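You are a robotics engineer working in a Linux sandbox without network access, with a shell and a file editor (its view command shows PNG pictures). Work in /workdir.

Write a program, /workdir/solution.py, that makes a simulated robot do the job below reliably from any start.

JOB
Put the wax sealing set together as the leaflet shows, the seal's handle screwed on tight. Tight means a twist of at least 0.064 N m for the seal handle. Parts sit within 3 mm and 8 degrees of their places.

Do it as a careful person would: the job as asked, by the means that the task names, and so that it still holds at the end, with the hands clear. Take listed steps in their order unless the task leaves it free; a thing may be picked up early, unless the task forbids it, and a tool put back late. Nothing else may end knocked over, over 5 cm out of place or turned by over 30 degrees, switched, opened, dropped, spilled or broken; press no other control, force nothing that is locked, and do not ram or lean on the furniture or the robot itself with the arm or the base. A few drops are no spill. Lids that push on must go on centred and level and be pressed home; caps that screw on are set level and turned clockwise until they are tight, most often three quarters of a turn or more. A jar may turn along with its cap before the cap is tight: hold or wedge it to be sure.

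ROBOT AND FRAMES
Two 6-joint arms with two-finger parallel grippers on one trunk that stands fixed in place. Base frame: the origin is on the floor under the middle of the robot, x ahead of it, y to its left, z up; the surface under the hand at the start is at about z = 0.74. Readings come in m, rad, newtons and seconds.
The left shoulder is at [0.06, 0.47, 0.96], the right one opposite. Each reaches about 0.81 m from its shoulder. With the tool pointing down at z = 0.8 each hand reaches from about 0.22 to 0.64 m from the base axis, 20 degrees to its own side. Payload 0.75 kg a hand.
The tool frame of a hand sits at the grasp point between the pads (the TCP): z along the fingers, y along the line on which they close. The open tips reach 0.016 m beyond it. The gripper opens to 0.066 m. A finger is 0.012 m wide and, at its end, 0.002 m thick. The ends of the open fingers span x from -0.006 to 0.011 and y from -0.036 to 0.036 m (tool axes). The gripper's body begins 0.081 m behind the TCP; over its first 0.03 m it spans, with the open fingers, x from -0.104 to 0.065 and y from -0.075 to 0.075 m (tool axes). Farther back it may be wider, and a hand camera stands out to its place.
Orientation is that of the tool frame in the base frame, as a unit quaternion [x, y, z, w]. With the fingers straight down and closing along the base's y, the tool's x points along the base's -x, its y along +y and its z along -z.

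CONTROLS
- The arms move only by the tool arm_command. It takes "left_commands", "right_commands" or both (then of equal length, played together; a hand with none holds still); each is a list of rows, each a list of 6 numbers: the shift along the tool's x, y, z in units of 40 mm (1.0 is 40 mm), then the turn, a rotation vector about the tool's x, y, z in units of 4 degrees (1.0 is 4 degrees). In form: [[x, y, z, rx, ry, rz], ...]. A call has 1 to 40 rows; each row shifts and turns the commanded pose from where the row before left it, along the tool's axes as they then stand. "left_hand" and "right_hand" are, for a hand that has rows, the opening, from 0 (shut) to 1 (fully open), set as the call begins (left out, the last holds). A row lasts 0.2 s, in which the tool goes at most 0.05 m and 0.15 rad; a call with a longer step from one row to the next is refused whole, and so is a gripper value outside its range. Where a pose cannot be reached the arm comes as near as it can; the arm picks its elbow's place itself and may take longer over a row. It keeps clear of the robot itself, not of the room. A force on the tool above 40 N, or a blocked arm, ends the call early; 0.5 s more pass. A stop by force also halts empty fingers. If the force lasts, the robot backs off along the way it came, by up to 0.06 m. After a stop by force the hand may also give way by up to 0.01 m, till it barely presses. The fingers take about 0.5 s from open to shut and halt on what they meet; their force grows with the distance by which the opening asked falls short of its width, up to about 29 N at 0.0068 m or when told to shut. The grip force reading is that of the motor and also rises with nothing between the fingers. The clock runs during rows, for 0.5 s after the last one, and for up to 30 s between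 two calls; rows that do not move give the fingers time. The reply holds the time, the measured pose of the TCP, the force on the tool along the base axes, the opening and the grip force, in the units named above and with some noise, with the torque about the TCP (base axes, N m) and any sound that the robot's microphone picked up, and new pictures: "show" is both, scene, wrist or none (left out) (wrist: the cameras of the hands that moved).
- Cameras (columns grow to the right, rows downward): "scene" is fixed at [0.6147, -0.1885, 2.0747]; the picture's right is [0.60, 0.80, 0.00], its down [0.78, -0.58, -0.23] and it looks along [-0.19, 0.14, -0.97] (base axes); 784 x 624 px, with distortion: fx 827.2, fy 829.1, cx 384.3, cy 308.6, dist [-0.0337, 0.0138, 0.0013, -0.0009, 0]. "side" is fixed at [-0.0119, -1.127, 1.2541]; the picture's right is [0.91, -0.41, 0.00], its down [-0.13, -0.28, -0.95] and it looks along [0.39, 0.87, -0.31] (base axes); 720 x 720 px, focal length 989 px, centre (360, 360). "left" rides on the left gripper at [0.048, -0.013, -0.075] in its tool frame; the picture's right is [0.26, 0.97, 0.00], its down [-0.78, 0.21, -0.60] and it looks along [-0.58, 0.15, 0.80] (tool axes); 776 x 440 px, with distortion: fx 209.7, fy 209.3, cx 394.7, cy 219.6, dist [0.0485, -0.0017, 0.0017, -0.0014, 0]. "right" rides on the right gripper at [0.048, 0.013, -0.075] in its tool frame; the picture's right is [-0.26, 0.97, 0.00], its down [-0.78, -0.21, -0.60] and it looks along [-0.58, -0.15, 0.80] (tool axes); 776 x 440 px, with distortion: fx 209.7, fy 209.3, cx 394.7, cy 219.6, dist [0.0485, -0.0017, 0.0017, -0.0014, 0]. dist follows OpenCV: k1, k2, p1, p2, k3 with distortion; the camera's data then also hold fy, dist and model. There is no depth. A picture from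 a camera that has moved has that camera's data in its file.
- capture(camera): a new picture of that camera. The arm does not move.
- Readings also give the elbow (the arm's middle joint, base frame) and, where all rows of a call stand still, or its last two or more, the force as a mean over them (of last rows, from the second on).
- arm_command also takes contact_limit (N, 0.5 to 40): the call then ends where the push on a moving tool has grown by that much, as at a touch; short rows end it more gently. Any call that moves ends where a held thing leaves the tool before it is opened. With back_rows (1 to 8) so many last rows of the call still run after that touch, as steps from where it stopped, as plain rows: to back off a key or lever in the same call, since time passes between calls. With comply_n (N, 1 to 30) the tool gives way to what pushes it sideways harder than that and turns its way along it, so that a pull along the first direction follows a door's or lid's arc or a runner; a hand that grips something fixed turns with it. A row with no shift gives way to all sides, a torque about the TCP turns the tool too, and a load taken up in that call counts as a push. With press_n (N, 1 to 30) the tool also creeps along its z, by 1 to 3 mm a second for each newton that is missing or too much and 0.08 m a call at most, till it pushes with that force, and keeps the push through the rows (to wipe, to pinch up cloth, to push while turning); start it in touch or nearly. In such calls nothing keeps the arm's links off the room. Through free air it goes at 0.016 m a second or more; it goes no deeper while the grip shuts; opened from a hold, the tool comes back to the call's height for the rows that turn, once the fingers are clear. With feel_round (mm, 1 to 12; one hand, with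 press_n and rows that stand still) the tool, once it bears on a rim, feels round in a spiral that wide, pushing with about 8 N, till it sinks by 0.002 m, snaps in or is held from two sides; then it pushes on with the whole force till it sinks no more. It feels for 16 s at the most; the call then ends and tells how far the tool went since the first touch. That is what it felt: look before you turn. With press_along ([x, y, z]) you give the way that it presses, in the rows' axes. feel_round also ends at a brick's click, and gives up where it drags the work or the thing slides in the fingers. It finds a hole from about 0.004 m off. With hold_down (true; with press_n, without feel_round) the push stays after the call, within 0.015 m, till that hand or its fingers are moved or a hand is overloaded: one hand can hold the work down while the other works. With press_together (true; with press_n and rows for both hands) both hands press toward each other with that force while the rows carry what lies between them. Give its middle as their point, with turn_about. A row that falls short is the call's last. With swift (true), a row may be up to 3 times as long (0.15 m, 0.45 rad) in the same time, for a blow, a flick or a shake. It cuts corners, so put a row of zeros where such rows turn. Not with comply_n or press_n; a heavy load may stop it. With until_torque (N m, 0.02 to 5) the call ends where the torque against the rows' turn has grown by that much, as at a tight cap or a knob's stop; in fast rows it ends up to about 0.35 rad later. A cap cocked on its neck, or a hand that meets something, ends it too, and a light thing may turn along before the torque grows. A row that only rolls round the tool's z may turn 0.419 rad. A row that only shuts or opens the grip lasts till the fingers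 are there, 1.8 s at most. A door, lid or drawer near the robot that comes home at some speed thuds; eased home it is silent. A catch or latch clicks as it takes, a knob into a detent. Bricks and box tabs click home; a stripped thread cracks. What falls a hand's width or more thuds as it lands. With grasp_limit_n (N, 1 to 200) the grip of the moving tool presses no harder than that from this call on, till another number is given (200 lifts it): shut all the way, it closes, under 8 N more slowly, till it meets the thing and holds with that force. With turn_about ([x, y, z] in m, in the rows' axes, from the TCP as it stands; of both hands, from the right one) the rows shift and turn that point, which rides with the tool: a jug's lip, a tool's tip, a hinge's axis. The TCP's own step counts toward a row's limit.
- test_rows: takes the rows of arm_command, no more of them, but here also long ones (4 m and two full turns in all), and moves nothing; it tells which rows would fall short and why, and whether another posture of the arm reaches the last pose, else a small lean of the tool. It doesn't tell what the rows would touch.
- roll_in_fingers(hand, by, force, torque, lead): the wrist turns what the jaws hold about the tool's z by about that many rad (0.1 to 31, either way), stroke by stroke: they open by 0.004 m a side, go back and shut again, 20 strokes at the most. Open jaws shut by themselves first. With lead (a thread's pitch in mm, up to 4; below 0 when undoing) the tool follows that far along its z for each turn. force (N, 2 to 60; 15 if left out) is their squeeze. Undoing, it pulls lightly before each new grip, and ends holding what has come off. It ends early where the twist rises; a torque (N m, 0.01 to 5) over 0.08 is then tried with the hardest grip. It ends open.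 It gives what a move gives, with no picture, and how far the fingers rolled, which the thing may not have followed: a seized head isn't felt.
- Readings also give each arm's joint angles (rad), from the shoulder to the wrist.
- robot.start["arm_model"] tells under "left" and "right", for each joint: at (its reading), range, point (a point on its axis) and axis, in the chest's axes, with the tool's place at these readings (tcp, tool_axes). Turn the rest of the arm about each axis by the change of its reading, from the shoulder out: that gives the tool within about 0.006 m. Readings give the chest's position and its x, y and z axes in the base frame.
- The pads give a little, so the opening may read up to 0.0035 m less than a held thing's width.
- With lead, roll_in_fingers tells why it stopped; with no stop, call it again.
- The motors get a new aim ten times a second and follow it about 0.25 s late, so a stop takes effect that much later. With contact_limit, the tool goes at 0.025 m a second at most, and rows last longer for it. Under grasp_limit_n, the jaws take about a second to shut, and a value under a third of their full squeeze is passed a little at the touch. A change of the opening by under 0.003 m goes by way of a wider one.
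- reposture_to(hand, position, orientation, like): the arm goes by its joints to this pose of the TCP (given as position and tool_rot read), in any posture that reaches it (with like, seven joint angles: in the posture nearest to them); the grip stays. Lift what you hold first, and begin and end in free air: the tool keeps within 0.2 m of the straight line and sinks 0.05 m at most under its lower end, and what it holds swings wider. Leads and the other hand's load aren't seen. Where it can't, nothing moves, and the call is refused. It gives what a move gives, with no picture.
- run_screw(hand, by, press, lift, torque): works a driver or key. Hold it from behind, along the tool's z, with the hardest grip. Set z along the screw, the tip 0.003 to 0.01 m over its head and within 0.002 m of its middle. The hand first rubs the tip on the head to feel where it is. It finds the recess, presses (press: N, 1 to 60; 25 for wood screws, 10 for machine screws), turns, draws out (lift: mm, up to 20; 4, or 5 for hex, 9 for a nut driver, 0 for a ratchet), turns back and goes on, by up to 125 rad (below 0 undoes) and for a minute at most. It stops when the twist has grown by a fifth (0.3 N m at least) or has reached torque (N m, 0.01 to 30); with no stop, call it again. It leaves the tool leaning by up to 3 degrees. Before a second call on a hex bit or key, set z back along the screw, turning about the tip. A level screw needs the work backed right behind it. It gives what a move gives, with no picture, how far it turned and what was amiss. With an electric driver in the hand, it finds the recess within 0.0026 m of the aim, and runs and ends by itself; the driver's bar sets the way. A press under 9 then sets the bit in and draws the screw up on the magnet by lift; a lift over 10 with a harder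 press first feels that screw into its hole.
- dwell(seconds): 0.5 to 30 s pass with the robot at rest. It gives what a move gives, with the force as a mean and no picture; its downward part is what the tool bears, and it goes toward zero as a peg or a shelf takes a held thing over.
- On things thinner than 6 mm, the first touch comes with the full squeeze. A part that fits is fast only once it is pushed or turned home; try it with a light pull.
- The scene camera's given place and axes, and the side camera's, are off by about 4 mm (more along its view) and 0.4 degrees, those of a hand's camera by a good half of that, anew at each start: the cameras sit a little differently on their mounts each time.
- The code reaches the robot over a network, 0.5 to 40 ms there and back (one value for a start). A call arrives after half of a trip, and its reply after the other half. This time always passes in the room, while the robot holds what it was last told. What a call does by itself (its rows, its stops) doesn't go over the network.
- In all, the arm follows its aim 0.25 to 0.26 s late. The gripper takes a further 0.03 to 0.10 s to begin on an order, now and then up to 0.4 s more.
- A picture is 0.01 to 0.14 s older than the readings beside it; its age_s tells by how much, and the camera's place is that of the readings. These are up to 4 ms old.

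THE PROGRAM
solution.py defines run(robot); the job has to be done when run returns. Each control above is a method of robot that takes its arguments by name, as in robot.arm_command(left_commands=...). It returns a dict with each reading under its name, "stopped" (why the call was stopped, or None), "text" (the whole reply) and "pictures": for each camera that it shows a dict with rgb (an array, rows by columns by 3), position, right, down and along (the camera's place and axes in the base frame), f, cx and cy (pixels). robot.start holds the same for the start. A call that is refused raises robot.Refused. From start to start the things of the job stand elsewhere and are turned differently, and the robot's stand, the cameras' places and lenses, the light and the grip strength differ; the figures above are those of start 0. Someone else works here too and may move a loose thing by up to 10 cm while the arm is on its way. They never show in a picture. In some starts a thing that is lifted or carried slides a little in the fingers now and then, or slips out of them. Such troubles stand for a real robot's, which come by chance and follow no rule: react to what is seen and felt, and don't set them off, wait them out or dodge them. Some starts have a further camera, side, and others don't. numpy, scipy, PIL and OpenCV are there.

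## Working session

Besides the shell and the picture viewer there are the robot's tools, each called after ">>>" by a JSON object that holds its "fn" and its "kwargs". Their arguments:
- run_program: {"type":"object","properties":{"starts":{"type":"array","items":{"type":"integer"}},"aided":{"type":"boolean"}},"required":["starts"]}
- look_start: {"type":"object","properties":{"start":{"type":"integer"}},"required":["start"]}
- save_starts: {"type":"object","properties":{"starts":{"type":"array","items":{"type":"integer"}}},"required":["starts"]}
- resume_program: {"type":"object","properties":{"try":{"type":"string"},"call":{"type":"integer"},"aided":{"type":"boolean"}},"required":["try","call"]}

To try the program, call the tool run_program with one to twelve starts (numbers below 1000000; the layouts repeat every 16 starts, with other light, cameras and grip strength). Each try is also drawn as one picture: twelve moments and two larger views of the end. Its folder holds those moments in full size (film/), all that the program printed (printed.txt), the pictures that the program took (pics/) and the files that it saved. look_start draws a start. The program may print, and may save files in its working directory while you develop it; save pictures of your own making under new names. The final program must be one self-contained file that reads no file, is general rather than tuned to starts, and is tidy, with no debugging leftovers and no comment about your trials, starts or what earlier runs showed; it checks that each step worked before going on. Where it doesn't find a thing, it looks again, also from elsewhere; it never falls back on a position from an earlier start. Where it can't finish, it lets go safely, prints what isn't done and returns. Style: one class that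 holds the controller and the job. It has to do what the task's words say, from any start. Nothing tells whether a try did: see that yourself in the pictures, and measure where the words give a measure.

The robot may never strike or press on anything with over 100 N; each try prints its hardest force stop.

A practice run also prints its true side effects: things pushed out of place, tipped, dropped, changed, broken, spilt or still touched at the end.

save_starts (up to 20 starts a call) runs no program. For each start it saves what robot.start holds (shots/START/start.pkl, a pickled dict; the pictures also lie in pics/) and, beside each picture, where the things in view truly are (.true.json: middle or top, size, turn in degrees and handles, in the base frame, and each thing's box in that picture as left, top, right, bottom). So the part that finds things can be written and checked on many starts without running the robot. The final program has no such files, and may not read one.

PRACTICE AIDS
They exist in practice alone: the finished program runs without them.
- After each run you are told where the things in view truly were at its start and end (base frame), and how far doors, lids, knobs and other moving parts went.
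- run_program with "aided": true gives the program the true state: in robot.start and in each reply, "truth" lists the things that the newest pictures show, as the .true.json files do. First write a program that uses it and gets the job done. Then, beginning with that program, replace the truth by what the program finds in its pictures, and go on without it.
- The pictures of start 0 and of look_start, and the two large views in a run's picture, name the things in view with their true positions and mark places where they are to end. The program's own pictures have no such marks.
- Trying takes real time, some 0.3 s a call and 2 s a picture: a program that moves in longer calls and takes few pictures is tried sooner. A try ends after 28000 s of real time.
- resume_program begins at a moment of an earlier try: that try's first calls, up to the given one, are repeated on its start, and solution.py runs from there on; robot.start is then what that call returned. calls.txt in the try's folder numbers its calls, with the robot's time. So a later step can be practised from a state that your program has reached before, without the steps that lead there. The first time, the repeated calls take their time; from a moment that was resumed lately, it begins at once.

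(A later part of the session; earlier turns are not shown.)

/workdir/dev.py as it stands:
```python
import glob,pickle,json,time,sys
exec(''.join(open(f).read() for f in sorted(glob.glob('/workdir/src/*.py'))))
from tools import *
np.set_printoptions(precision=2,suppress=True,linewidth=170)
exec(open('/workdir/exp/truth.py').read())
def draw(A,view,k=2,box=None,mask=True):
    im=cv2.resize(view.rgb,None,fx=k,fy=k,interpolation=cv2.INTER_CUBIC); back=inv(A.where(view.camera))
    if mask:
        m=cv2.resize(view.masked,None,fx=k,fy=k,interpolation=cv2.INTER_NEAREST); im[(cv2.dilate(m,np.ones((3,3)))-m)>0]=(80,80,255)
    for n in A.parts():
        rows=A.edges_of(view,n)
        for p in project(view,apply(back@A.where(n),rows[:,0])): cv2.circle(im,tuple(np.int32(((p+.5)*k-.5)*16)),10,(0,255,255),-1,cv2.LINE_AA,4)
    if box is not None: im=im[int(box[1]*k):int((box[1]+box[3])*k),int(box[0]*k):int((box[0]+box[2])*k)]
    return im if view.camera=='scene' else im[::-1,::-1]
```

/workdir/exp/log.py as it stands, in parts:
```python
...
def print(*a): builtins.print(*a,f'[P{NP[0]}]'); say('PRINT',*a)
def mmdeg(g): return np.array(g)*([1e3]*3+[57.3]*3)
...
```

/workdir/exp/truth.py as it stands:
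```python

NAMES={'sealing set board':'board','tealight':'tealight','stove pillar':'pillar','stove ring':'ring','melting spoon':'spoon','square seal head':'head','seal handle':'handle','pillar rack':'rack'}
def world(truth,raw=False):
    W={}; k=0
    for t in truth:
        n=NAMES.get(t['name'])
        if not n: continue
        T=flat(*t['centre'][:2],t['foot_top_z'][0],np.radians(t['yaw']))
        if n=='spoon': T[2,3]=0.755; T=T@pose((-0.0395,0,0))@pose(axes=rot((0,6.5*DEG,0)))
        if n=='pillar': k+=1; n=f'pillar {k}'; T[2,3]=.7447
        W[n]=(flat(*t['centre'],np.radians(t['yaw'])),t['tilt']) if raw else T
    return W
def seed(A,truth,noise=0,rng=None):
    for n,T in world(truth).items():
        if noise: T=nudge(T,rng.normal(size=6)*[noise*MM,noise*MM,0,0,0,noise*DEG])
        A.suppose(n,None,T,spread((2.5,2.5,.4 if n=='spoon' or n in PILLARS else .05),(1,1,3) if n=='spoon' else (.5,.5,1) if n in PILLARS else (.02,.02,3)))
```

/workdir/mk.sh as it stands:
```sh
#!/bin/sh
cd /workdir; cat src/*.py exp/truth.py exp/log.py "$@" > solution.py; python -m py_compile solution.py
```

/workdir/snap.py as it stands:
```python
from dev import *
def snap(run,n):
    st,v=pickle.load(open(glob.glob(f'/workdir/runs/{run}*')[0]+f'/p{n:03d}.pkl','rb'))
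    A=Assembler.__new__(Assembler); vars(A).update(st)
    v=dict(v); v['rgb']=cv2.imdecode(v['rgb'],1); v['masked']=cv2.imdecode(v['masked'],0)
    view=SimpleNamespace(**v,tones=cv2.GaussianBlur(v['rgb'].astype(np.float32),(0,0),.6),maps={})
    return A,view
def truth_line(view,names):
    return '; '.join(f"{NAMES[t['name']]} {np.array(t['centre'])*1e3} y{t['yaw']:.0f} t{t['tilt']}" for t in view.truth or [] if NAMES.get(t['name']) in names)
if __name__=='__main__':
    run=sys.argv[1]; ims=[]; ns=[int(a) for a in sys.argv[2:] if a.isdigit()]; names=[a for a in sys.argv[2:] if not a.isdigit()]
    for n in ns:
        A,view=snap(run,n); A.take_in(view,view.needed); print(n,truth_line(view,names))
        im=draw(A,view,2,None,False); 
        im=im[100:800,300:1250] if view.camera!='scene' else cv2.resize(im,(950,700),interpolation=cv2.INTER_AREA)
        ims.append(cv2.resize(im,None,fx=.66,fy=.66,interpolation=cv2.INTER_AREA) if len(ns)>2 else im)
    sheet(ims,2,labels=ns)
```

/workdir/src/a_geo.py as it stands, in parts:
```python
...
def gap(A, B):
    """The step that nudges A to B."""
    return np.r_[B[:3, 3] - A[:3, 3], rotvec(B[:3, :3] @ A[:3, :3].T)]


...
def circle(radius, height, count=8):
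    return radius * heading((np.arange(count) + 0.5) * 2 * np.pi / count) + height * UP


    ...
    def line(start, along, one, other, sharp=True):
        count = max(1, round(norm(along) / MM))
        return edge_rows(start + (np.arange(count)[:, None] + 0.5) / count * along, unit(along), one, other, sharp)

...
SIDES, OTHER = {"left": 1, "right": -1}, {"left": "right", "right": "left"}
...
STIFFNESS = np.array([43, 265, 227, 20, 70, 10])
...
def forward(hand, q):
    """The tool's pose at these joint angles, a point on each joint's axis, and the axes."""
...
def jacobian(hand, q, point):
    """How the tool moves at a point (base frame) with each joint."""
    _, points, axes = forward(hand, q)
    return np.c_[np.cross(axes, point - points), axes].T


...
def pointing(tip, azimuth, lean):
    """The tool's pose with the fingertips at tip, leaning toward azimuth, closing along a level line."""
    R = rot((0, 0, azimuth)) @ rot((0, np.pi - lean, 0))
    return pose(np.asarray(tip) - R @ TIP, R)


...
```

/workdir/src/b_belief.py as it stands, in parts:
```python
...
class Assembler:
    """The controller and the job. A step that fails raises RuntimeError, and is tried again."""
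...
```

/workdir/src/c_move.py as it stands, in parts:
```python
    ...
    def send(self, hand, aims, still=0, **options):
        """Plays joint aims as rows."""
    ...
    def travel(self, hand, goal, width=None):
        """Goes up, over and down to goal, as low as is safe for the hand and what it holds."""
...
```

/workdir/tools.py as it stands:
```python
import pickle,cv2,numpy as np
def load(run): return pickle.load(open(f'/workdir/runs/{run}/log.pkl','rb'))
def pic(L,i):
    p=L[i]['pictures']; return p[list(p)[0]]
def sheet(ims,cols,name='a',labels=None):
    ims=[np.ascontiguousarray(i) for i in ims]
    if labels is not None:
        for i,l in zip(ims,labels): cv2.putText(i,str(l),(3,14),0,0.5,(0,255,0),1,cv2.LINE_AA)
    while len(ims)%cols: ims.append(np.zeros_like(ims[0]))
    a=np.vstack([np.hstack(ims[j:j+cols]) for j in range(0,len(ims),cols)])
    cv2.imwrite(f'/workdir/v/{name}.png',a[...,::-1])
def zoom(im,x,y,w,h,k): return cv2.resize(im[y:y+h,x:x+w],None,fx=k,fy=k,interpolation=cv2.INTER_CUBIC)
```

View /workdir/v/a.png

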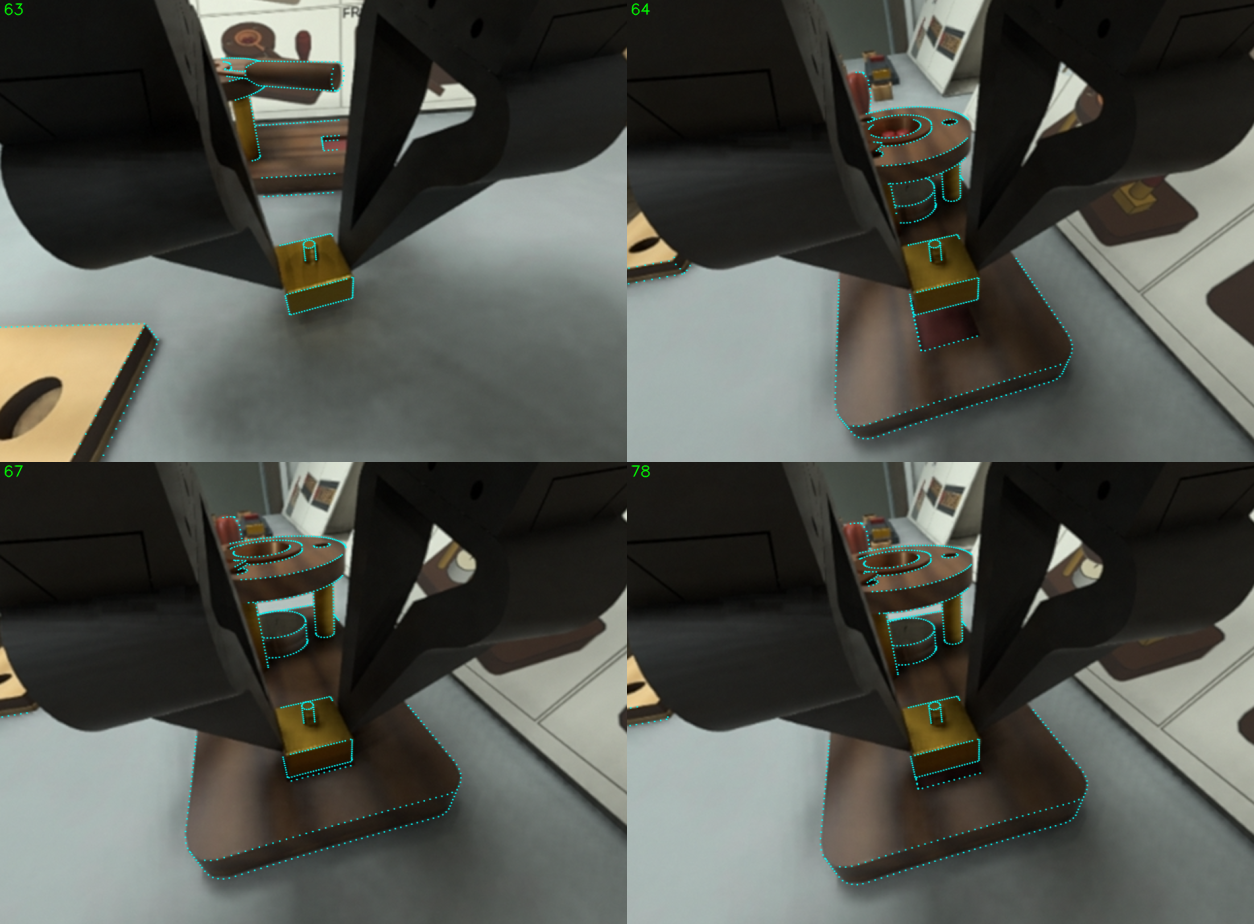

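```bash
cd /workdir && export OMP_NUM_THREADS=1 OPENBLAS_NUM_THREADS=1 && awk '/>fit head/{c++} c==1' runs/019_start2/log.txt | awk '/>sink/{c++} c==2||c==4||c==6' | grep -v "travel\|grip" | cut -c1-110 | head -70; python - <<'E'
from snap import *
for n in (63,64,67,70,78,82,83): print(n,truth_line(snap('019_start2',n)[1],['spoon','head']))
E
```

```text
  >sink right [519.8 -80.6 775.2]/-87/163 [ 5.   0.5 24.2] 0.0036 0.6  #313 t419/661
   c [-0.4 -1.  -2. ] went [ 1.2 -1.7 -0.8] F [15.7 12.7 -5.2]
   c [-1.2  0.2 -1.3] went [-0.1  0.1  0.2] F [14.9 11.6 -4.5]
   c [-1.1  0.1 -1.5] went [-1.4  0.5 -0.7] F [16.8 11.1 -3.4]
   c [-0.2 -0.2 -2.2] went [-1.1  0.8 -1.1] F [-2.1 -1.3  0.3]
   c [ 0.6 -0.8  0. ] went [ 0.  -0.1 -0.1] F [0.9 1.1 0.1]
   c [ 0.6 -0.7  0. ] went [ 0.7 -1.1  0.1] F [-4.4 -2.9  0. ]
   c [ 0.1  0.  -2.2] went [0.5 0.8 2.3] F [-13.1  -9.9   0.6]
   c [-0.2 -0.6 -2. ] went [ 0.1 -0.1 -0. ] F [-8.8 -5.6  1. ]
   c [-0.3 -0.5 -2. ] went [ 0.1 -0.  -0. ] F [-6.7 -5.1  2.9]
  P70 #323 boa/223:90 rin/128:98 hea/123:82+80 spo/81:86 rac/53:89 tea/47:74 pil1/39:92
    held head [ 4.9  0.3 24.2] ax[-16.2   1.5] yaw-179.3 on board [53.   0.4 18. ] ax[ 0.3 -1.2] yaw179.6 w 0.
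  P71 #325 boa/213:84+88 hea/125:88+87 rin/120:91 spo/83:90 tea/48:81 rac/42:98 pil1/37:89
    held head [ 5.   0.6 23.8] ax[-16.1   1.4] yaw-178.8 on board [52.6 -0.1 26.3] ax[ 0.5 -0.2] yaw179.8 w 0.
  >settle right [520.6 -80.8 781.5]/-86/164 [ 5.   0.6 23.8] 0.6  #325 t428/676
   c [ 0.5 -1.3 -6.5] went [ 1.2 -0.2 -0.2] F [-6.9 -5.8  1.8]
   c [-0.3 -1.2 -6.4] went [ 0.5 -1.5 -5.7] F [-13.9  -9.9   1.6]
   c [-0.7 -0.1 -2.4] went [-0.7 -0.1 -2.3] F [-9.  -7.4  2.3]
  <settle True
  P72 #329 boa/210:89+90 rin/132:94 hea/125:77+85 spo/79:82 rac/35:91 tea/47:79 pil1/39:95
    held head [ 5.   0.5 23.9] ax[-16.1   1.5] yaw-178.9 on board [54.2  0.8 18.1] ax[ 0.1 -0.3] yaw-180.0 w 0
  >sink right [520.3 -80.1 775.4]/-87/164 [ 4.9  0.5 24.3] 0.0036 0.6  #344 t442/714
   c [ 1.  -0.1  0. ] went [ 0.8 -0.3  1.1] F [ 4.3  2.6 -5.1]
   c [ 0.5  0.1 -0.9] went [ 1.6 -0.1  0.1] F [15.8 11.6 -5.2]
   c [-0.6  0.2 -1. ] went [-0.6 -0.5 -0.8] F [18.  11.9 -4.9]
   c [-0.2  0.5 -0.2] went [0.1 0.1 0.2] F [12.7  8.6 -4.3]
   c [-0.3  0.5 -0.4] went [-1.   1.6  0.7] F [13.2  9.7 -3.7]
   c [ 0.4 -0.6 -1.1] went [-0.   0.   0.2] F [12.  9. -4.]
   c [ 0.4 -0.6 -1.3] went [0.1 0.1 0.2] F [ 6.9  5.  -3.8]
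   c [ 0.3 -0.7 -1.5] went [ 0.4 -0.6 -0. ] F [ 8.6  6.5 -4.7]
   c [ 0.  -0.3 -2.2] went [0.2 0.1 0.1] F [ 8.7  6.1 -5.2]
  P76 #354 boa/222:93 rin/124:94 hea/125:78+77 spo/80:88 rac/53:92 tea/47:77 pil1/39:97
    held head [ 4.9  0.5 24.1] ax[-16.1   1.1] yaw-179.6 on board [52.4  0.3 18. ] ax[ 0.2 -0.5] yaw-180.0 w 0
  P77 #356 boa/211:75+75+90(0mmW) hea/124:81+86 rin/119:95 spo/90:84 rac/48:90 tea/46:63 pil1/39:97 pil3/20:80
    held head [ 4.8  0.5 24.3] ax[-15.9   1. ] yaw-179.5 on board [53.5 -1.5 19.2] ax[0.1 0.1] yaw-180.0 w 0.0
  >settle right [519.3 -80.2 782.2]/-87/164 [ 4.8  0.5 24.3] 0.6  #356 t450/729
   c [ 0.7  0.  -1.5] went [ 0.8 -0.5  1.1] F [10.8  7.6 -5.4]
   c [ 0.1  0.4 -2.3] went [ 1.4  2.7 -0.1] F [-1.8 -2.2  0.5]
   c [-0.9 -1.5 -2.2] went [-1.  -0.1  1.1] F [-11.7  -8.6  -0.4]
   c [-0.2 -1.5 -2.9] went [ 1.2 -1.1  0.2] F [-9.2 -6.2  1.5]
   c [-1.  -0.7 -3.1] went [-0.1 -0.2 -0.1] F [-0.6  0.9  1.1]
   c [-0.9 -0.6 -3. ] went [-0.6 -0.7 -1.7] F [-12.   -8.1   1.4]
   c [-0.5 -0.1 -1.8] went [-0.7 -0.4 -0.6] F [-4.  -2.8  2.8]
  <settle True
  P78 #364 boa/220:94 hea/125:90+91 rin/119:93 spo/90:87 rac/48:90 tea/47:83 pil1/39:92 pil3/20:80
    held head [ 4.9  0.4 24.2] ax[-16.    1.3] yaw-179.3 on board [53.  -0.8 19.1] ax[ 0.1 -0.5] yaw-179.8 w 0
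  >sink right [519.4 -81.5 775.7]/-87/164 [ 4.8  0.4 24.3] 0.0036 0.6  #383 t470/774
   c [ 0.5 -0.5 -0.8] went [ 0.8 -0.   0.3] F [15.4 11.3 -4.3]
   c [-0.1 -0.5 -1.1] went [0.  0.2 0.2] F [13.  10.4 -4. ]
   c [-0.1 -0.6 -1.3] went [-0.4 -0.4 -0.2] F [16.6 12.  -4.1]
   c [ 0.1 -0.3 -2.2] went [0.3 0.1 0.5] F [-4.7 -3.6  0.9]
   c [-0.1 -0.4 -2.2] went [ 0.4  0.2 -0.1] F [ 0.3 -0.5  1.3]
   c [-0.4 -0.5 -1.6] went [0.1 0.1 1. ] F [-6.5 -5.7  1.8]
  P82 #390 boa/221:91 hea/125:82+82 rin/124:96 spo/85:84 rac/52:88 tea/46:80 pil1/39:95
    held head [ 4.9  0.9 24. ] ax[-15.9   0.3] yaw-179.4 on board [53.2 -0.6 18.9] ax[0.2 0.1] yaw179.8 w 0.02
  >let_go head board  #390 t475/782
   P83 #394 boa/230:93 hea/178:77+81(7mm) rin/166:98 spo/129:90 pil3/41:85 pil1/33:79 tea/33:64 han/30:80 rac/
      head on board [57.5  0.1 14.3] ax[-3.6 -3.7] yaw177.8 
63 spoon [487. -28. 805.] y-122 t0; head [382. -67. 764.] y-164 t1
64 spoon [487. -28. 805.] y-122 t0; head [513. -84. 787.] y-87 t0
67 spoon [487. -28. 805.] y-122 t0; head [513. -84. 765.] y-87 t1
70 spoon [487. -28. 805.] y-122 t0; head [513. -84. 768.] y-88 t2
78 spoon [487. -28. 805.] y-122 t0; head [512. -84. 770.] y-87 t2
82 spoon [487. -28. 805.] y-122 t0; head [512. -84. 769.] y-88 t2
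83 spoon [487. -28. 805.] y-122 t0; head [512. -86. 761.] y-88 t0
```

```bash
cd /workdir && export OMP_NUM_THREADS=1 OPENBLAS_NUM_THREADS=1 && cat > fr.py <<'E'
from dev import *
def recs(run,hand): 
    R=[r for r in load(run) if r[1]==hand]; return np.array([r[0] for r in R]),np.array([r[2] for r in R]),np.array([r[3] for r in R]),R
if __name__=='__main__':
    np.set_printoptions(precision=1,suppress=True,linewidth=200)
    c,a,q,R=recs('019_start2','right')
    for i in range(len(c)):
        if 305<=c[i]<=323 or 344<=c[i]<=354: print(c[i],'da',(a[i]-a[i-1])[:5]*1e3,'dq',(q[i]-q[i-1])[:5]*1e3,'e',(a[i]-q[i])[:5]*1e3)
    for s in (2,4,6,8,9,10,11,12,13):
      for hand in SIDES:
        c,a,q,R=recs(f'019_start{s}',hand); e=(a-q)[1:]*1e3; dq=np.diff(q,axis=0)*1e3; small=np.abs(dq).max(1)<25; o=[]
        for j in range(6):
            u,d=e[small&(dq[:,j]>.5),j],e[small&(dq[:,j]<-.5),j]
            o.append(f'{np.median(d):5.1f}({np.std(d):3.1f}) {np.median(u):5.1f}({np.std(u):3.1f})' if len(u)>3 and len(d)>3 else ' '*21)
        print(s,hand[0],' | '.join(o))
E
python fr.py
```

```text
305 da [ -4.7 -57.   15.    4.1   6.2] dq [-1.9 -2.1  9.2  0.6 -1. ] e [ -3.9 -49.   26.8  -1.6  -5.8]
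307 da [ 1.5 -3.2  3.6  1.6 -6. ] dq [-0.5 -9.2 16.5  3.5 -8.5] e [ -2.  -43.   13.9  -3.5  -3.2]
308 da [ 3.8 -4.9  4.2  1.9 -8.5] dq [-0.  -1.2  1.3 -0.3 -0.5] e [  1.8 -46.7  16.8  -1.4 -11.2]
309 da [ 1.1 -3.2  1.3  1.2 -6.6] dq [ 1.6 -1.3 -3.3 -1.6 -1.2] e [  1.3 -48.7  21.3   1.5 -16.7]
310 da [ 0.7 -2.2  2.   0.8 -5.4] dq [ 0.8 -2.5  3.1 -0.8 -5.1] e [  1.2 -48.4  20.2   3.1 -17. ]
311 da [ 0.2 -1.9  2.7  1.5 -4.8] dq [ 0.9 -1.6  2.5  0.8 -2.8] e [  0.4 -48.6  20.5   3.7 -19. ]
312 da [-3.4 -1.3  2.3  1.4 -4. ] dq [-2.8 -3.   3.8  6.8 -7.2] e [ -0.2 -46.9  19.   -1.7 -15.7]
314 da [ 0.4 -1.   3.5 -2.7 -1.1] dq [  0.4  -4.7  10.2  -6.7 -11.4] e [ -0.2 -43.2  12.3   2.3  -5.4]
315 da [-0.1 -0.8  5.   5.7 -2.8] dq [-0.4 -0.2 -0.1  2.   0.6] e [  0.1 -43.8  17.4   6.   -8.9]
316 da [ 3.8 -0.   3.1  1.  -1.2] dq [1.4 0.5 1.6 2.  0.9] e [  2.5 -44.3  18.9   5.  -11. ]
317 da [-3.4 35.1 -8.1  1.2  4.2] dq [ 1.6  0.4  3.4  2.3 -3.4] e [-2.5 -9.6  7.5  3.8 -3.4]
318 da [-1.3  0.7 -2.2 -2.1  2.9] dq [-0.1 -0.1  0.6  0.1 -0.4] e [-3.7 -8.8  4.8  1.7 -0.1]
319 da [-1.3  1.4 -2.8 -0.2  2.9] dq [-2.3 -2.7  5.3  1.1 -3.9] e [-2.7 -4.7 -3.3  0.3  6.7]
320 da [-0.2  5.4 -3.6  0.1 -0.2] dq [ -0.1   3.6 -15.4   0.5  14.6] e [-2.8 -2.9  8.5 -0.1 -8.1]
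321 da [-0.3  3.1 -2.8 -0.7  2.6] dq [-0.2  0.1 -0.2  0.   0.2] e [-2.8  0.1  5.9 -0.8 -5.6]
322 da [-0.1  2.9 -0.7 -0.6  0. ] dq [ 0.5 -0.4  0.5 -2.  -1. ] e [-3.5  3.4  4.7  0.6 -4.5]
345 da [-2.7 -0.8  0.8  0.1 -3.2] dq [-0.1 -2.7  0.8  0.4  0. ] e [  1.1 -47.8  19.5  -5.8 -15.4]
346 da [-0.  -0.3  2.7 -0.2 -5.1] dq [ 0.9 -0.4 -0.1 -7.2 -5.8] e [  0.2 -47.7  22.3   1.2 -14.8]
347 da [-0.  -0.1  3.   4.2 -2.7] dq [-0.1 -2.6  8.   0.5 -5.3] e [  0.2 -45.2  17.3   4.9 -12.2]
348 da [-0.  -0.5  0.9  2.5 -0.8] dq [ 0.   0.4 -1.4 -0.1  1. ] e [  0.2 -46.1  19.6   7.5 -14. ]
349 da [-0.1  0.1  1.3  3.  -1.7] dq [ 0.1 -2.3  3.9  9.7 -3.1] e [ -0.1 -43.7  17.    0.8 -12.7]
350 da [-0.3 -0.5  0.5 -3.7 -0.1] dq [ 0.  -0.3 -0.  -0.   0.4] e [ -0.3 -43.9  17.5  -2.9 -13.2]
351 da [-0.2 -0.1 -0.  -2.6  0.1] dq [-0.   0.5 -1.6  0.1  1.2] e [ -0.4 -44.4  19.1  -5.6 -14.3]
352 da [-0.4  0.1 -0.3 -2.2  3.8] dq [-0.6 -0.4  0.6 -1.9 -0.3] e [ -0.1 -43.9  18.2  -5.8 -10.2]
353 da [-0.5 -0.1  0.1  0.2  0.5] dq [-0.1  0.9 -2.2 -0.1  1.3] e [ -0.5 -44.9  20.5  -5.5 -11. ]
2 l  -0.6(2.1)   2.5(1.7) |   3.9(3.6)   3.8(3.7) |   6.2(7.2)   5.7(5.8) |   4.2(5.5)   3.5(5.4) |  -4.9(5.5)  -5.5(7.3) |   0.1(5.7)   0.2(4.9)
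2 r  -1.5(1.8)   2.1(2.9) |  -1.3(22.6)   0.9(8.5) |  11.4(8.0)  13.4(7.4) |  -3.0(4.1)  -0.2(4.3) |  -8.3(6.2)  -7.7(6.2) |  -2.2(4.4)   0.2(5.1)
4 l  -1.5(2.3)   0.8(1.8) |   2.8(12.4)   4.7(5.0) |  15.5(8.9)   6.8(8.7) |   0.1(5.0)  -1.3(5.6) | -13.5(6.5) -13.2(7.5) |  -1.4(6.8)  -2.1(4.4)
4 r  -3.6(2.4)   1.3(2.9) |  -0.5(20.0)   1.8(7.5) |   7.8(8.3)  11.8(7.3) |  -4.7(5.2)  -5.4(5.0) | -10.6(5.3)  -9.1(5.8) |  -2.2(6.1)   1.0(5.6)
6 l  -1.7(2.5)   1.7(2.3) | -31.0(25.1)  13.6(10.7) |  -4.3(3.5)   1.7(6.3) |  -5.5(4.1)  -3.8(5.0) |  -1.3(4.5)  -1.7(4.4) |   0.4(4.9)   3.2(4.0)
6 r  -1.1(2.6)   1.8(2.0) |   0.6(17.6)   3.4(6.6) |   5.5(9.0)   7.3(7.8) |   6.3(4.1)   6.2(3.8) |  -7.1(5.9)  -8.1(6.9) |   0.4(5.5)  -0.1(5.9)
8 l                       |                       |   9.7(3.2)  11.9(4.1) |  -0.2(3.6)  -1.1(3.8) |                       |   1.4(4.7)   2.3(4.2)
8 r  -1.6(2.0)   0.9(2.0) |   0.4(16.5)   5.7(7.1) |   2.3(6.5)   7.6(5.2) |   0.4(5.2)   1.1(4.8) |  -8.5(5.3)  -6.4(5.2) |   1.4(6.2)   2.0(5.9)
9 l  -1.8(3.0)   1.2(2.2) |   2.2(10.9)   5.6(5.7) |   8.2(7.8)   8.0(8.5) |  -0.5(4.8)  -0.2(5.0) | -11.6(6.2) -12.6(6.7) |   1.6(5.8)   2.6(5.4)
9 r  -0.4(2.6)   2.9(2.9) |   7.8(23.8)  -1.9(18.7) | -25.7(16.8) -37.9(19.0) |  -5.9(12.1) -12.1(13.3) |   9.1(16.5)   2.6(16.3) |   8.3(13.9)   3.1(12.8)
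10 l  -1.6(2.5)   3.2(2.0) |  -1.0(23.2)  -0.4(11.0) |  11.7(10.1)  11.8(9.5) |   0.1(4.8)   0.5(5.1) |  -3.9(6.5)  -7.2(6.5) |  -0.7(5.4)   1.6(5.2)
10 r  -2.1(1.6)  -0.1(1.0) | -39.2(20.5)   5.8(15.2) |   8.6(5.7)   8.1(5.3) |   5.4(5.1)   6.1(5.1) |  -9.8(5.1) -10.1(5.5) |  -3.9(6.6)  -2.7(4.1)
11 l  -3.0(2.3)   1.9(2.4) |  -1.6(17.4)   6.5(11.9) |   4.4(8.8)   5.4(7.7) |  -1.3(4.8)  -1.2(7.3) |  -6.7(6.5)  -6.2(6.7) |   0.6(5.1)  -0.1(5.2)
11 r  -2.0(1.6)   1.0(2.5) |  -0.2(13.2)   0.2(5.9) |  11.9(10.3)  17.3(9.9) |  -1.6(5.9)  -0.5(4.8) | -11.1(8.1)  -8.7(6.2) |  -1.5(4.5)   0.4(4.5)
12 l  -2.2(4.5)   1.1(1.7) | -35.2(23.1)   0.9(11.8) |   9.7(9.7)  10.7(9.5) |  -2.3(4.2)  -2.5(5.9) |  -8.0(6.5)  -5.8(7.1) |   1.0(6.6)   2.2(6.6)
12 r  -1.9(4.6)   2.3(2.6) |   1.6(20.6)   4.8(4.0) |   5.0(7.8)   7.2(7.8) |  -4.2(4.9)  -5.4(3.6) |  -9.4(5.4)  -9.5(6.9) |   1.8(4.6)   0.1(4.0)
13 l  -1.5(2.4)   2.0(1.0) |  -3.1(11.1)   0.8(7.4) |  18.9(11.3)  15.9(8.4) |   0.3(2.7)  -1.2(3.5) | -13.8(7.1) -17.3(8.7) |   0.8(4.3)   0.1(4.5)
13 r  -0.5(5.3)   2.2(1.3) |   3.8(15.1)   5.1(3.3) |   9.3(8.0)   8.7(7.1) |  -3.8(6.8)  -5.9(7.2) |  -8.6(5.7)  -8.2(6.4) |  -0.5(7.6)  -0.6(6.8)
```

```bash
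cd /workdir && export OMP_NUM_THREADS=1 OPENBLAS_NUM_THREADS=1 && python - <<'E'
from fr import *
c,a,q,R=recs('019_start2','right')
m=(c>=284)&(c<=392); idx=np.flatnonzero(m)
W,H=1500,190; ims=[]
for j in range(6):
    im=np.full((H,W,3),255,np.uint8); mid=np.median(q[m,j]); k=1.3 if j==1 else 2.2
    X=lambda i:int((i-idx[0])*W/len(idx))+5; Y=lambda v:int(H/2-(v-mid)*1e3*k)-(30 if j==1 else 0)
    for g in range(-100,101,10): cv2.line(im,(0,Y(mid+g*1e-3)),(W,Y(mid+g*1e-3)),(225,225,225),1)
    for arr,col in((a,(255,0,0)),(q,(0,0,255))):
        for i in idx:
            cv2.circle(im,(X(i),Y(arr[i,j])),2,col,-1)
            if i>idx[0]: cv2.line(im,(X(i-1),Y(arr[i-1,j])),(X(i),Y(arr[i,j])),col,1,cv2.LINE_AA)
    im[-1]=0; ims.append(im)
sheet(ims,1,labels=range(6))
print(q[idx[20]], R[idx[20]][4]['right_joint angles'])
E
```

```text
[ 0.63  1.02  0.87  0.22  1.17 -1.16] [0.632, 1.023, 0.0, 0.874, 0.218, 1.168, -1.154]
```

View /workdir/v/a.png

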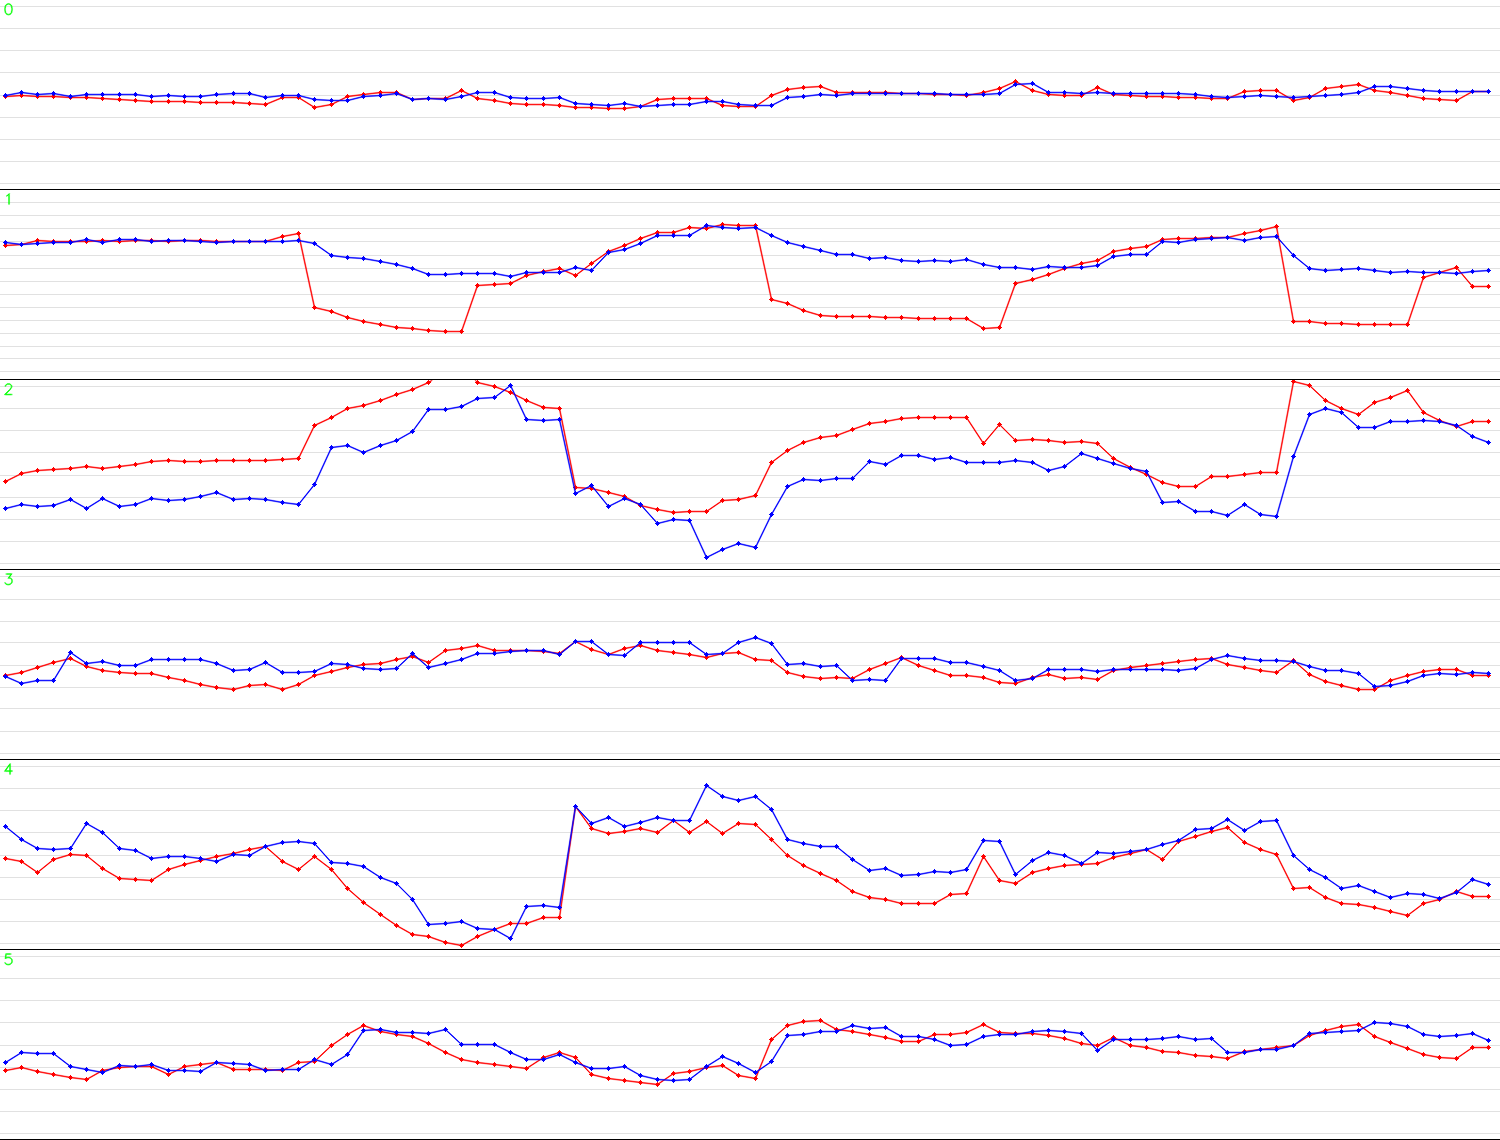

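```bash
cd /workdir && export OMP_NUM_THREADS=1 OPENBLAS_NUM_THREADS=1 && python - <<'E'
from fr import *
np.set_printoptions(precision=1,suppress=True,linewidth=200)
c,a,q,R=recs('019_start2','right')
m=(c>=284)&(c<=392); idx=np.flatnonzero(m)
tau=np.array([jacobian('right',q[i],forward('right',q[i])[0][:3,3]).T@np.r_[R[i][4]['right_contact_force'],R[i][4]['right_ft_torque']] for i in idx])
e=(a-q)[idx]
for j in range(6):
    k=np.polyfit(e[:,j],tau[:,j],1); print(j,k,'res Nm %.3f'%np.std(tau[:,j]-np.polyval(k,e[:,j])),'corr %.2f'%np.corrcoef(e[:,j],tau[:,j])[0,1],'tau range',np.round(np.percentile(tau[:,j],[5,50,95]),2))
for n,i in enumerate(idx):
    if 305<=c[i]<=323: print(c[i],'e',e[n]*1e3,'tau/K',-tau[n]/STIFFNESS*1e3, 'aim-vs-real(mm)',mmdeg(gap(forward('right',a[i])[0],forward('right',q[i]-tau[n]/STIFFNESS)[0])) if 0 else (lambda g:np.r_[g[:3]*1e3,np.degrees(g[3:])])(gap(forward('right',a[i])[0],forward('right',q[i]-tau[n]/STIFFNESS)[0])))
E
```

```text
0 [-123.2   -0.1] res Nm 0.535 corr -0.45 tau range [-1.1 -0.   0.8]
1 [-21.9  -0.7] res Nm 2.001 corr -0.24 tau range [-4.4 -0.1  2.4]
2 [-253.7    2.8] res Nm 2.204 corr -0.65 tau range [-4.5 -0.9  4.3]
3 [-24.9  -0. ] res Nm 0.174 corr -0.52 tau range [-0.2  0.   0.4]
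4 [157.3   0.9] res Nm 2.132 corr 0.38 tau range [-3.8 -0.   3.2]
5 [1.1 0. ] res Nm 0.028 corr 0.18 tau range [-0.   0.   0.1]
305 e [ -3.9 -49.   26.8  -1.6  -5.8  -0.8] tau/K [11.5  2.5 19.4 -4.  60.4  3.5] aim-vs-real(mm) [-22.5  -4.7 -28.4  -3.6   5.1   1.4]
307 e [ -2.  -43.   13.9  -3.5  -3.2   8.5] tau/K [ 4.4  4.2 20.1 -9.1 54.6  2.1] aim-vs-real(mm) [-20.  -10.1 -30.   -3.8   5.    1.5]
308 e [  1.8 -46.7  16.8  -1.4 -11.2   9.2] tau/K [14.  -0.4 15.3  1.1 48.6  2.3] aim-vs-real(mm) [-21.2  -5.1 -27.2  -3.2   4.9   1.7]
309 e [  1.3 -48.7  21.3   1.5 -16.7   2.1] tau/K [11.2 -2.4 10.5 -1.1 37.3 -0.3] aim-vs-real(mm) [-16.6  -4.6 -24.8  -2.9   4.1   1.4]
310 e [  1.2 -48.4  20.2   3.1 -17.   -1.2] tau/K [20.  -1.4 14.3  5.  46.1  5.3] aim-vs-real(mm) [-23.2  -1.9 -26.6  -3.3   5.    1.4]
311 e [  0.4 -48.6  20.5   3.7 -19.   -1.1] tau/K [19.  -1.  10.2  5.6 32.1  1.7] aim-vs-real(mm) [-20.2   0.1 -25.7  -2.8   4.2   1.5]
312 e [ -0.2 -46.9  19.   -1.7 -15.7  -1.7] tau/K [ 7.1  1.7 17.7 -7.1 51.1 -1.9] aim-vs-real(mm) [-20.1  -9.3 -29.3  -3.8   5.2   1.3]
314 e [ -0.2 -43.2  12.3   2.3  -5.4  -4.5] tau/K [  3.8   1.3  17.8 -15.5  51.5  -1.4] aim-vs-real(mm) [-17.  -12.4 -29.2  -4.2   4.5   1. ]
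315 e [  0.1 -43.8  17.4   6.   -8.9 -10.3] tau/K [ 8.1  2.2 17.3 -5.9 49.1  2.3] aim-vs-real(mm) [-18.2  -9.  -28.3  -3.8   4.6   0.7]
316 e [  2.5 -44.3  18.9   5.  -11.   -6.9] tau/K [30.6  5.2 20.1  5.8 52.3  1.9] aim-vs-real(mm) [-28.8   0.3 -30.2  -3.7   5.4   1.9]
317 e [-2.5 -9.6  7.5  3.8 -3.4 -8.6] tau/K [-5.  -1.3 -3.1 -0.2 -7.9 -1.3] aim-vs-real(mm) [ 3.4 -0.3 -1.7  0.  -0.4 -0.5]
318 e [-3.7 -8.8  4.8  1.7 -0.1 -9.1] tau/K [-4.   0.6  1.3 -2.5  1.8 -0.7] aim-vs-real(mm) [-0.4 -1.4 -4.7 -0.5  0.3 -0.4]
319 e [-2.7 -4.7 -3.3  0.3  6.7 -6.6] tau/K [ -8.3  -3.8  -7.    2.1 -15.5  -1.6] aim-vs-real(mm) [ 6.5  0.5  1.1  0.8 -1.1 -0.9]
320 e [-2.8 -2.9  8.5 -0.1 -8.1 -4.2] tau/K [-10.   -8.9 -19.    8.4 -42.1  -3.5] aim-vs-real(mm) [15.1  6.5 13.3  2.5 -2.9 -1. ]
321 e [-2.8  0.1  5.9 -0.8 -5.6  1.2] tau/K [-18.4  -4.6 -11.7  -1.4 -28.3  -1.4] aim-vs-real(mm) [14.7 -1.6  8.7  1.4 -2.2 -1. ]
322 e [-3.5  3.4  4.7  0.6 -4.5  0.9] tau/K [ -6.2   0.1  -7.6  -1.3 -25.3  -1.8] aim-vs-real(mm) [ 8.1  3.   6.1  1.1 -1.8 -0.2]
```

```bash
cd /workdir && cat > exp/e_jit.py <<'E'

def run(robot):
    A=Assembler(robot); h='right'; A.leaflet=.7
    A.travel(h,pointing((.5,-.1,.86),1.57,.26)); q0=A.joints[h].copy(); a0=A.aim[h].copy(); out=[]
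    def step(tag,dq,still=0):
        A.send(h,[A.aim[h]+np.array(dq)*1e-3],still); out.append((tag,(A.aim[h]-a0)*1e3,(A.joints[h]-q0)*1e3))
    for _ in range(8): step('zero',[0]*6)
    for j,s in ((2,1),(2,-1),(4,1),(4,-1),(3,1),(3,-1),(0,1),(0,-1)):
        for _ in range(14): step(f'{j}{s:+}',np.eye(6)[j]*s*(1 if j==0 else 2))
    for _ in range(14): step('still',np.eye(6)[2]*2,3)
    for k in range(8): step('sh',np.eye(6)[1]*(-25 if k%2==0 else 25))
    pickle.dump(out,open('jit.pkl','wb'))
E
./mk.sh exp/e_jit.py
```

```text
(no output)
```

>>> {"fn": "run_program", "kwargs": {"starts": [2], "aided": true}}

```text
start 2: the program ran to its end; ended at 116 s after 143 calls; force stops 0; side effects: none; picture: runs/020_start2/film.png
truly, at the start (base frame, m): sealing set board middle [0.509, -0.031, 0.747], turned -87.0 degrees; tealight middle [0.523, 0.11, 0.747], turned 34.0 degrees; stove pillar middle [0.341, 0.156, 0.773], turned -90.0 degrees; stove pillar middle [0.342, 0.11, 0.773], turned -90.0 degrees; stove pillar middle [0.342, 0.064, 0.773], turned -90.0 degrees; stove ring middle [0.524, -0.198, 0.745], turned -144.0 degrees; melting spoon middle [0.382, -0.176, 0.748], turned -110.0 degrees; square seal head middle [0.384, -0.067, 0.75], turned -164.0 degrees; seal handle middle [0.483, 0.187, 0.773], turned 101.0 degrees; letter-m type block middle [0.426, 0.33, 0.752], turned -87.0 degrees; letter-u type block middle [0.511, 0.335, 0.752], turned -94.0 degrees; letter-t type block middle [0.411, 0.41, 0.752], turned -85.0 degrees; pillar rack middle [0.342, 0.087, 0.746], turned -90.0 degrees; letter-w type block middle [0.376, 0.483, 0.752], turned -86.0 degrees; type holder middle [0.516, 0.505, 0.753], turned -90.0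 degrees; letter-v type block middle [0.431, 0.545, 0.752], turned -95.0 degrees
truly, at the end (base frame, m): sealing set board middle [0.509, -0.031, 0.747], turned -87.0 degrees; tealight middle [0.523, 0.11, 0.747], turned 34.0 degrees; stove pillar middle [0.341, 0.156, 0.773], turned -90.0 degrees; stove pillar middle [0.342, 0.11, 0.773], turned -90.0 degrees; stove pillar middle [0.342, 0.064, 0.773], turned -90.0 degrees; stove ring middle [0.524, -0.198, 0.745], turned -144.0 degrees; melting spoon middle [0.382, -0.176, 0.748], turned -110.0 degrees; square seal head middle [0.384, -0.067, 0.75], turned -164.0 degrees; seal handle middle [0.483, 0.187, 0.773], turned 101.0 degrees; sealing set leaflet middle [0.695, -0.025, 0.873], turned -90.0 degrees; letter-m type block middle [0.426, 0.33, 0.752], turned -87.0 degrees; letter-u type block middle [0.511, 0.335, 0.752], turned -94.0 degrees; pillar rack middle [0.342, 0.087, 0.746], turned -90.0 degrees; letter-t type block middle [0.411, 0.41, 0.752], turned -85.0 degrees; letter-w type block middle [0.376, 0.483, 0.752], turned -86.0 degrees; type holder middle [0.516, 0.505, 0.753], turned -90.0 degrees
```

```bash
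cd /workdir && python - <<'E'
from dev import *
o=pickle.load(open(sorted(glob.glob('runs/02*/jit.pkl'))[-1],'rb')); a=np.array([x[1] for x in o]); q=np.array([x[2] for x in o])
W,H=1500,150; ims=[]
for j in range(6):
    im=np.full((H,W,3),255,np.uint8); k=2.5
    X=lambda i:int(i*W/len(o))+5; Y=lambda v:int(H*.7-v*k)
    for g in range(-100,101,10): cv2.line(im,(0,Y(g)),(W,Y(g)),(225,225,225),1)
    for arr,col in((a,(255,0,0)),(q,(0,0,255))):
        for i in range(len(o)):
            cv2.circle(im,(X(i),Y(arr[i,j])),2,col,-1)
            if i: cv2.line(im,(X(i-1),Y(arr[i-1,j])),(X(i),Y(arr[i,j])),col,1,cv2.LINE_AA)
    im[-1]=0; ims.append(im)
sheet(ims,1,labels=range(6))
E
```

```text
(no output)
```

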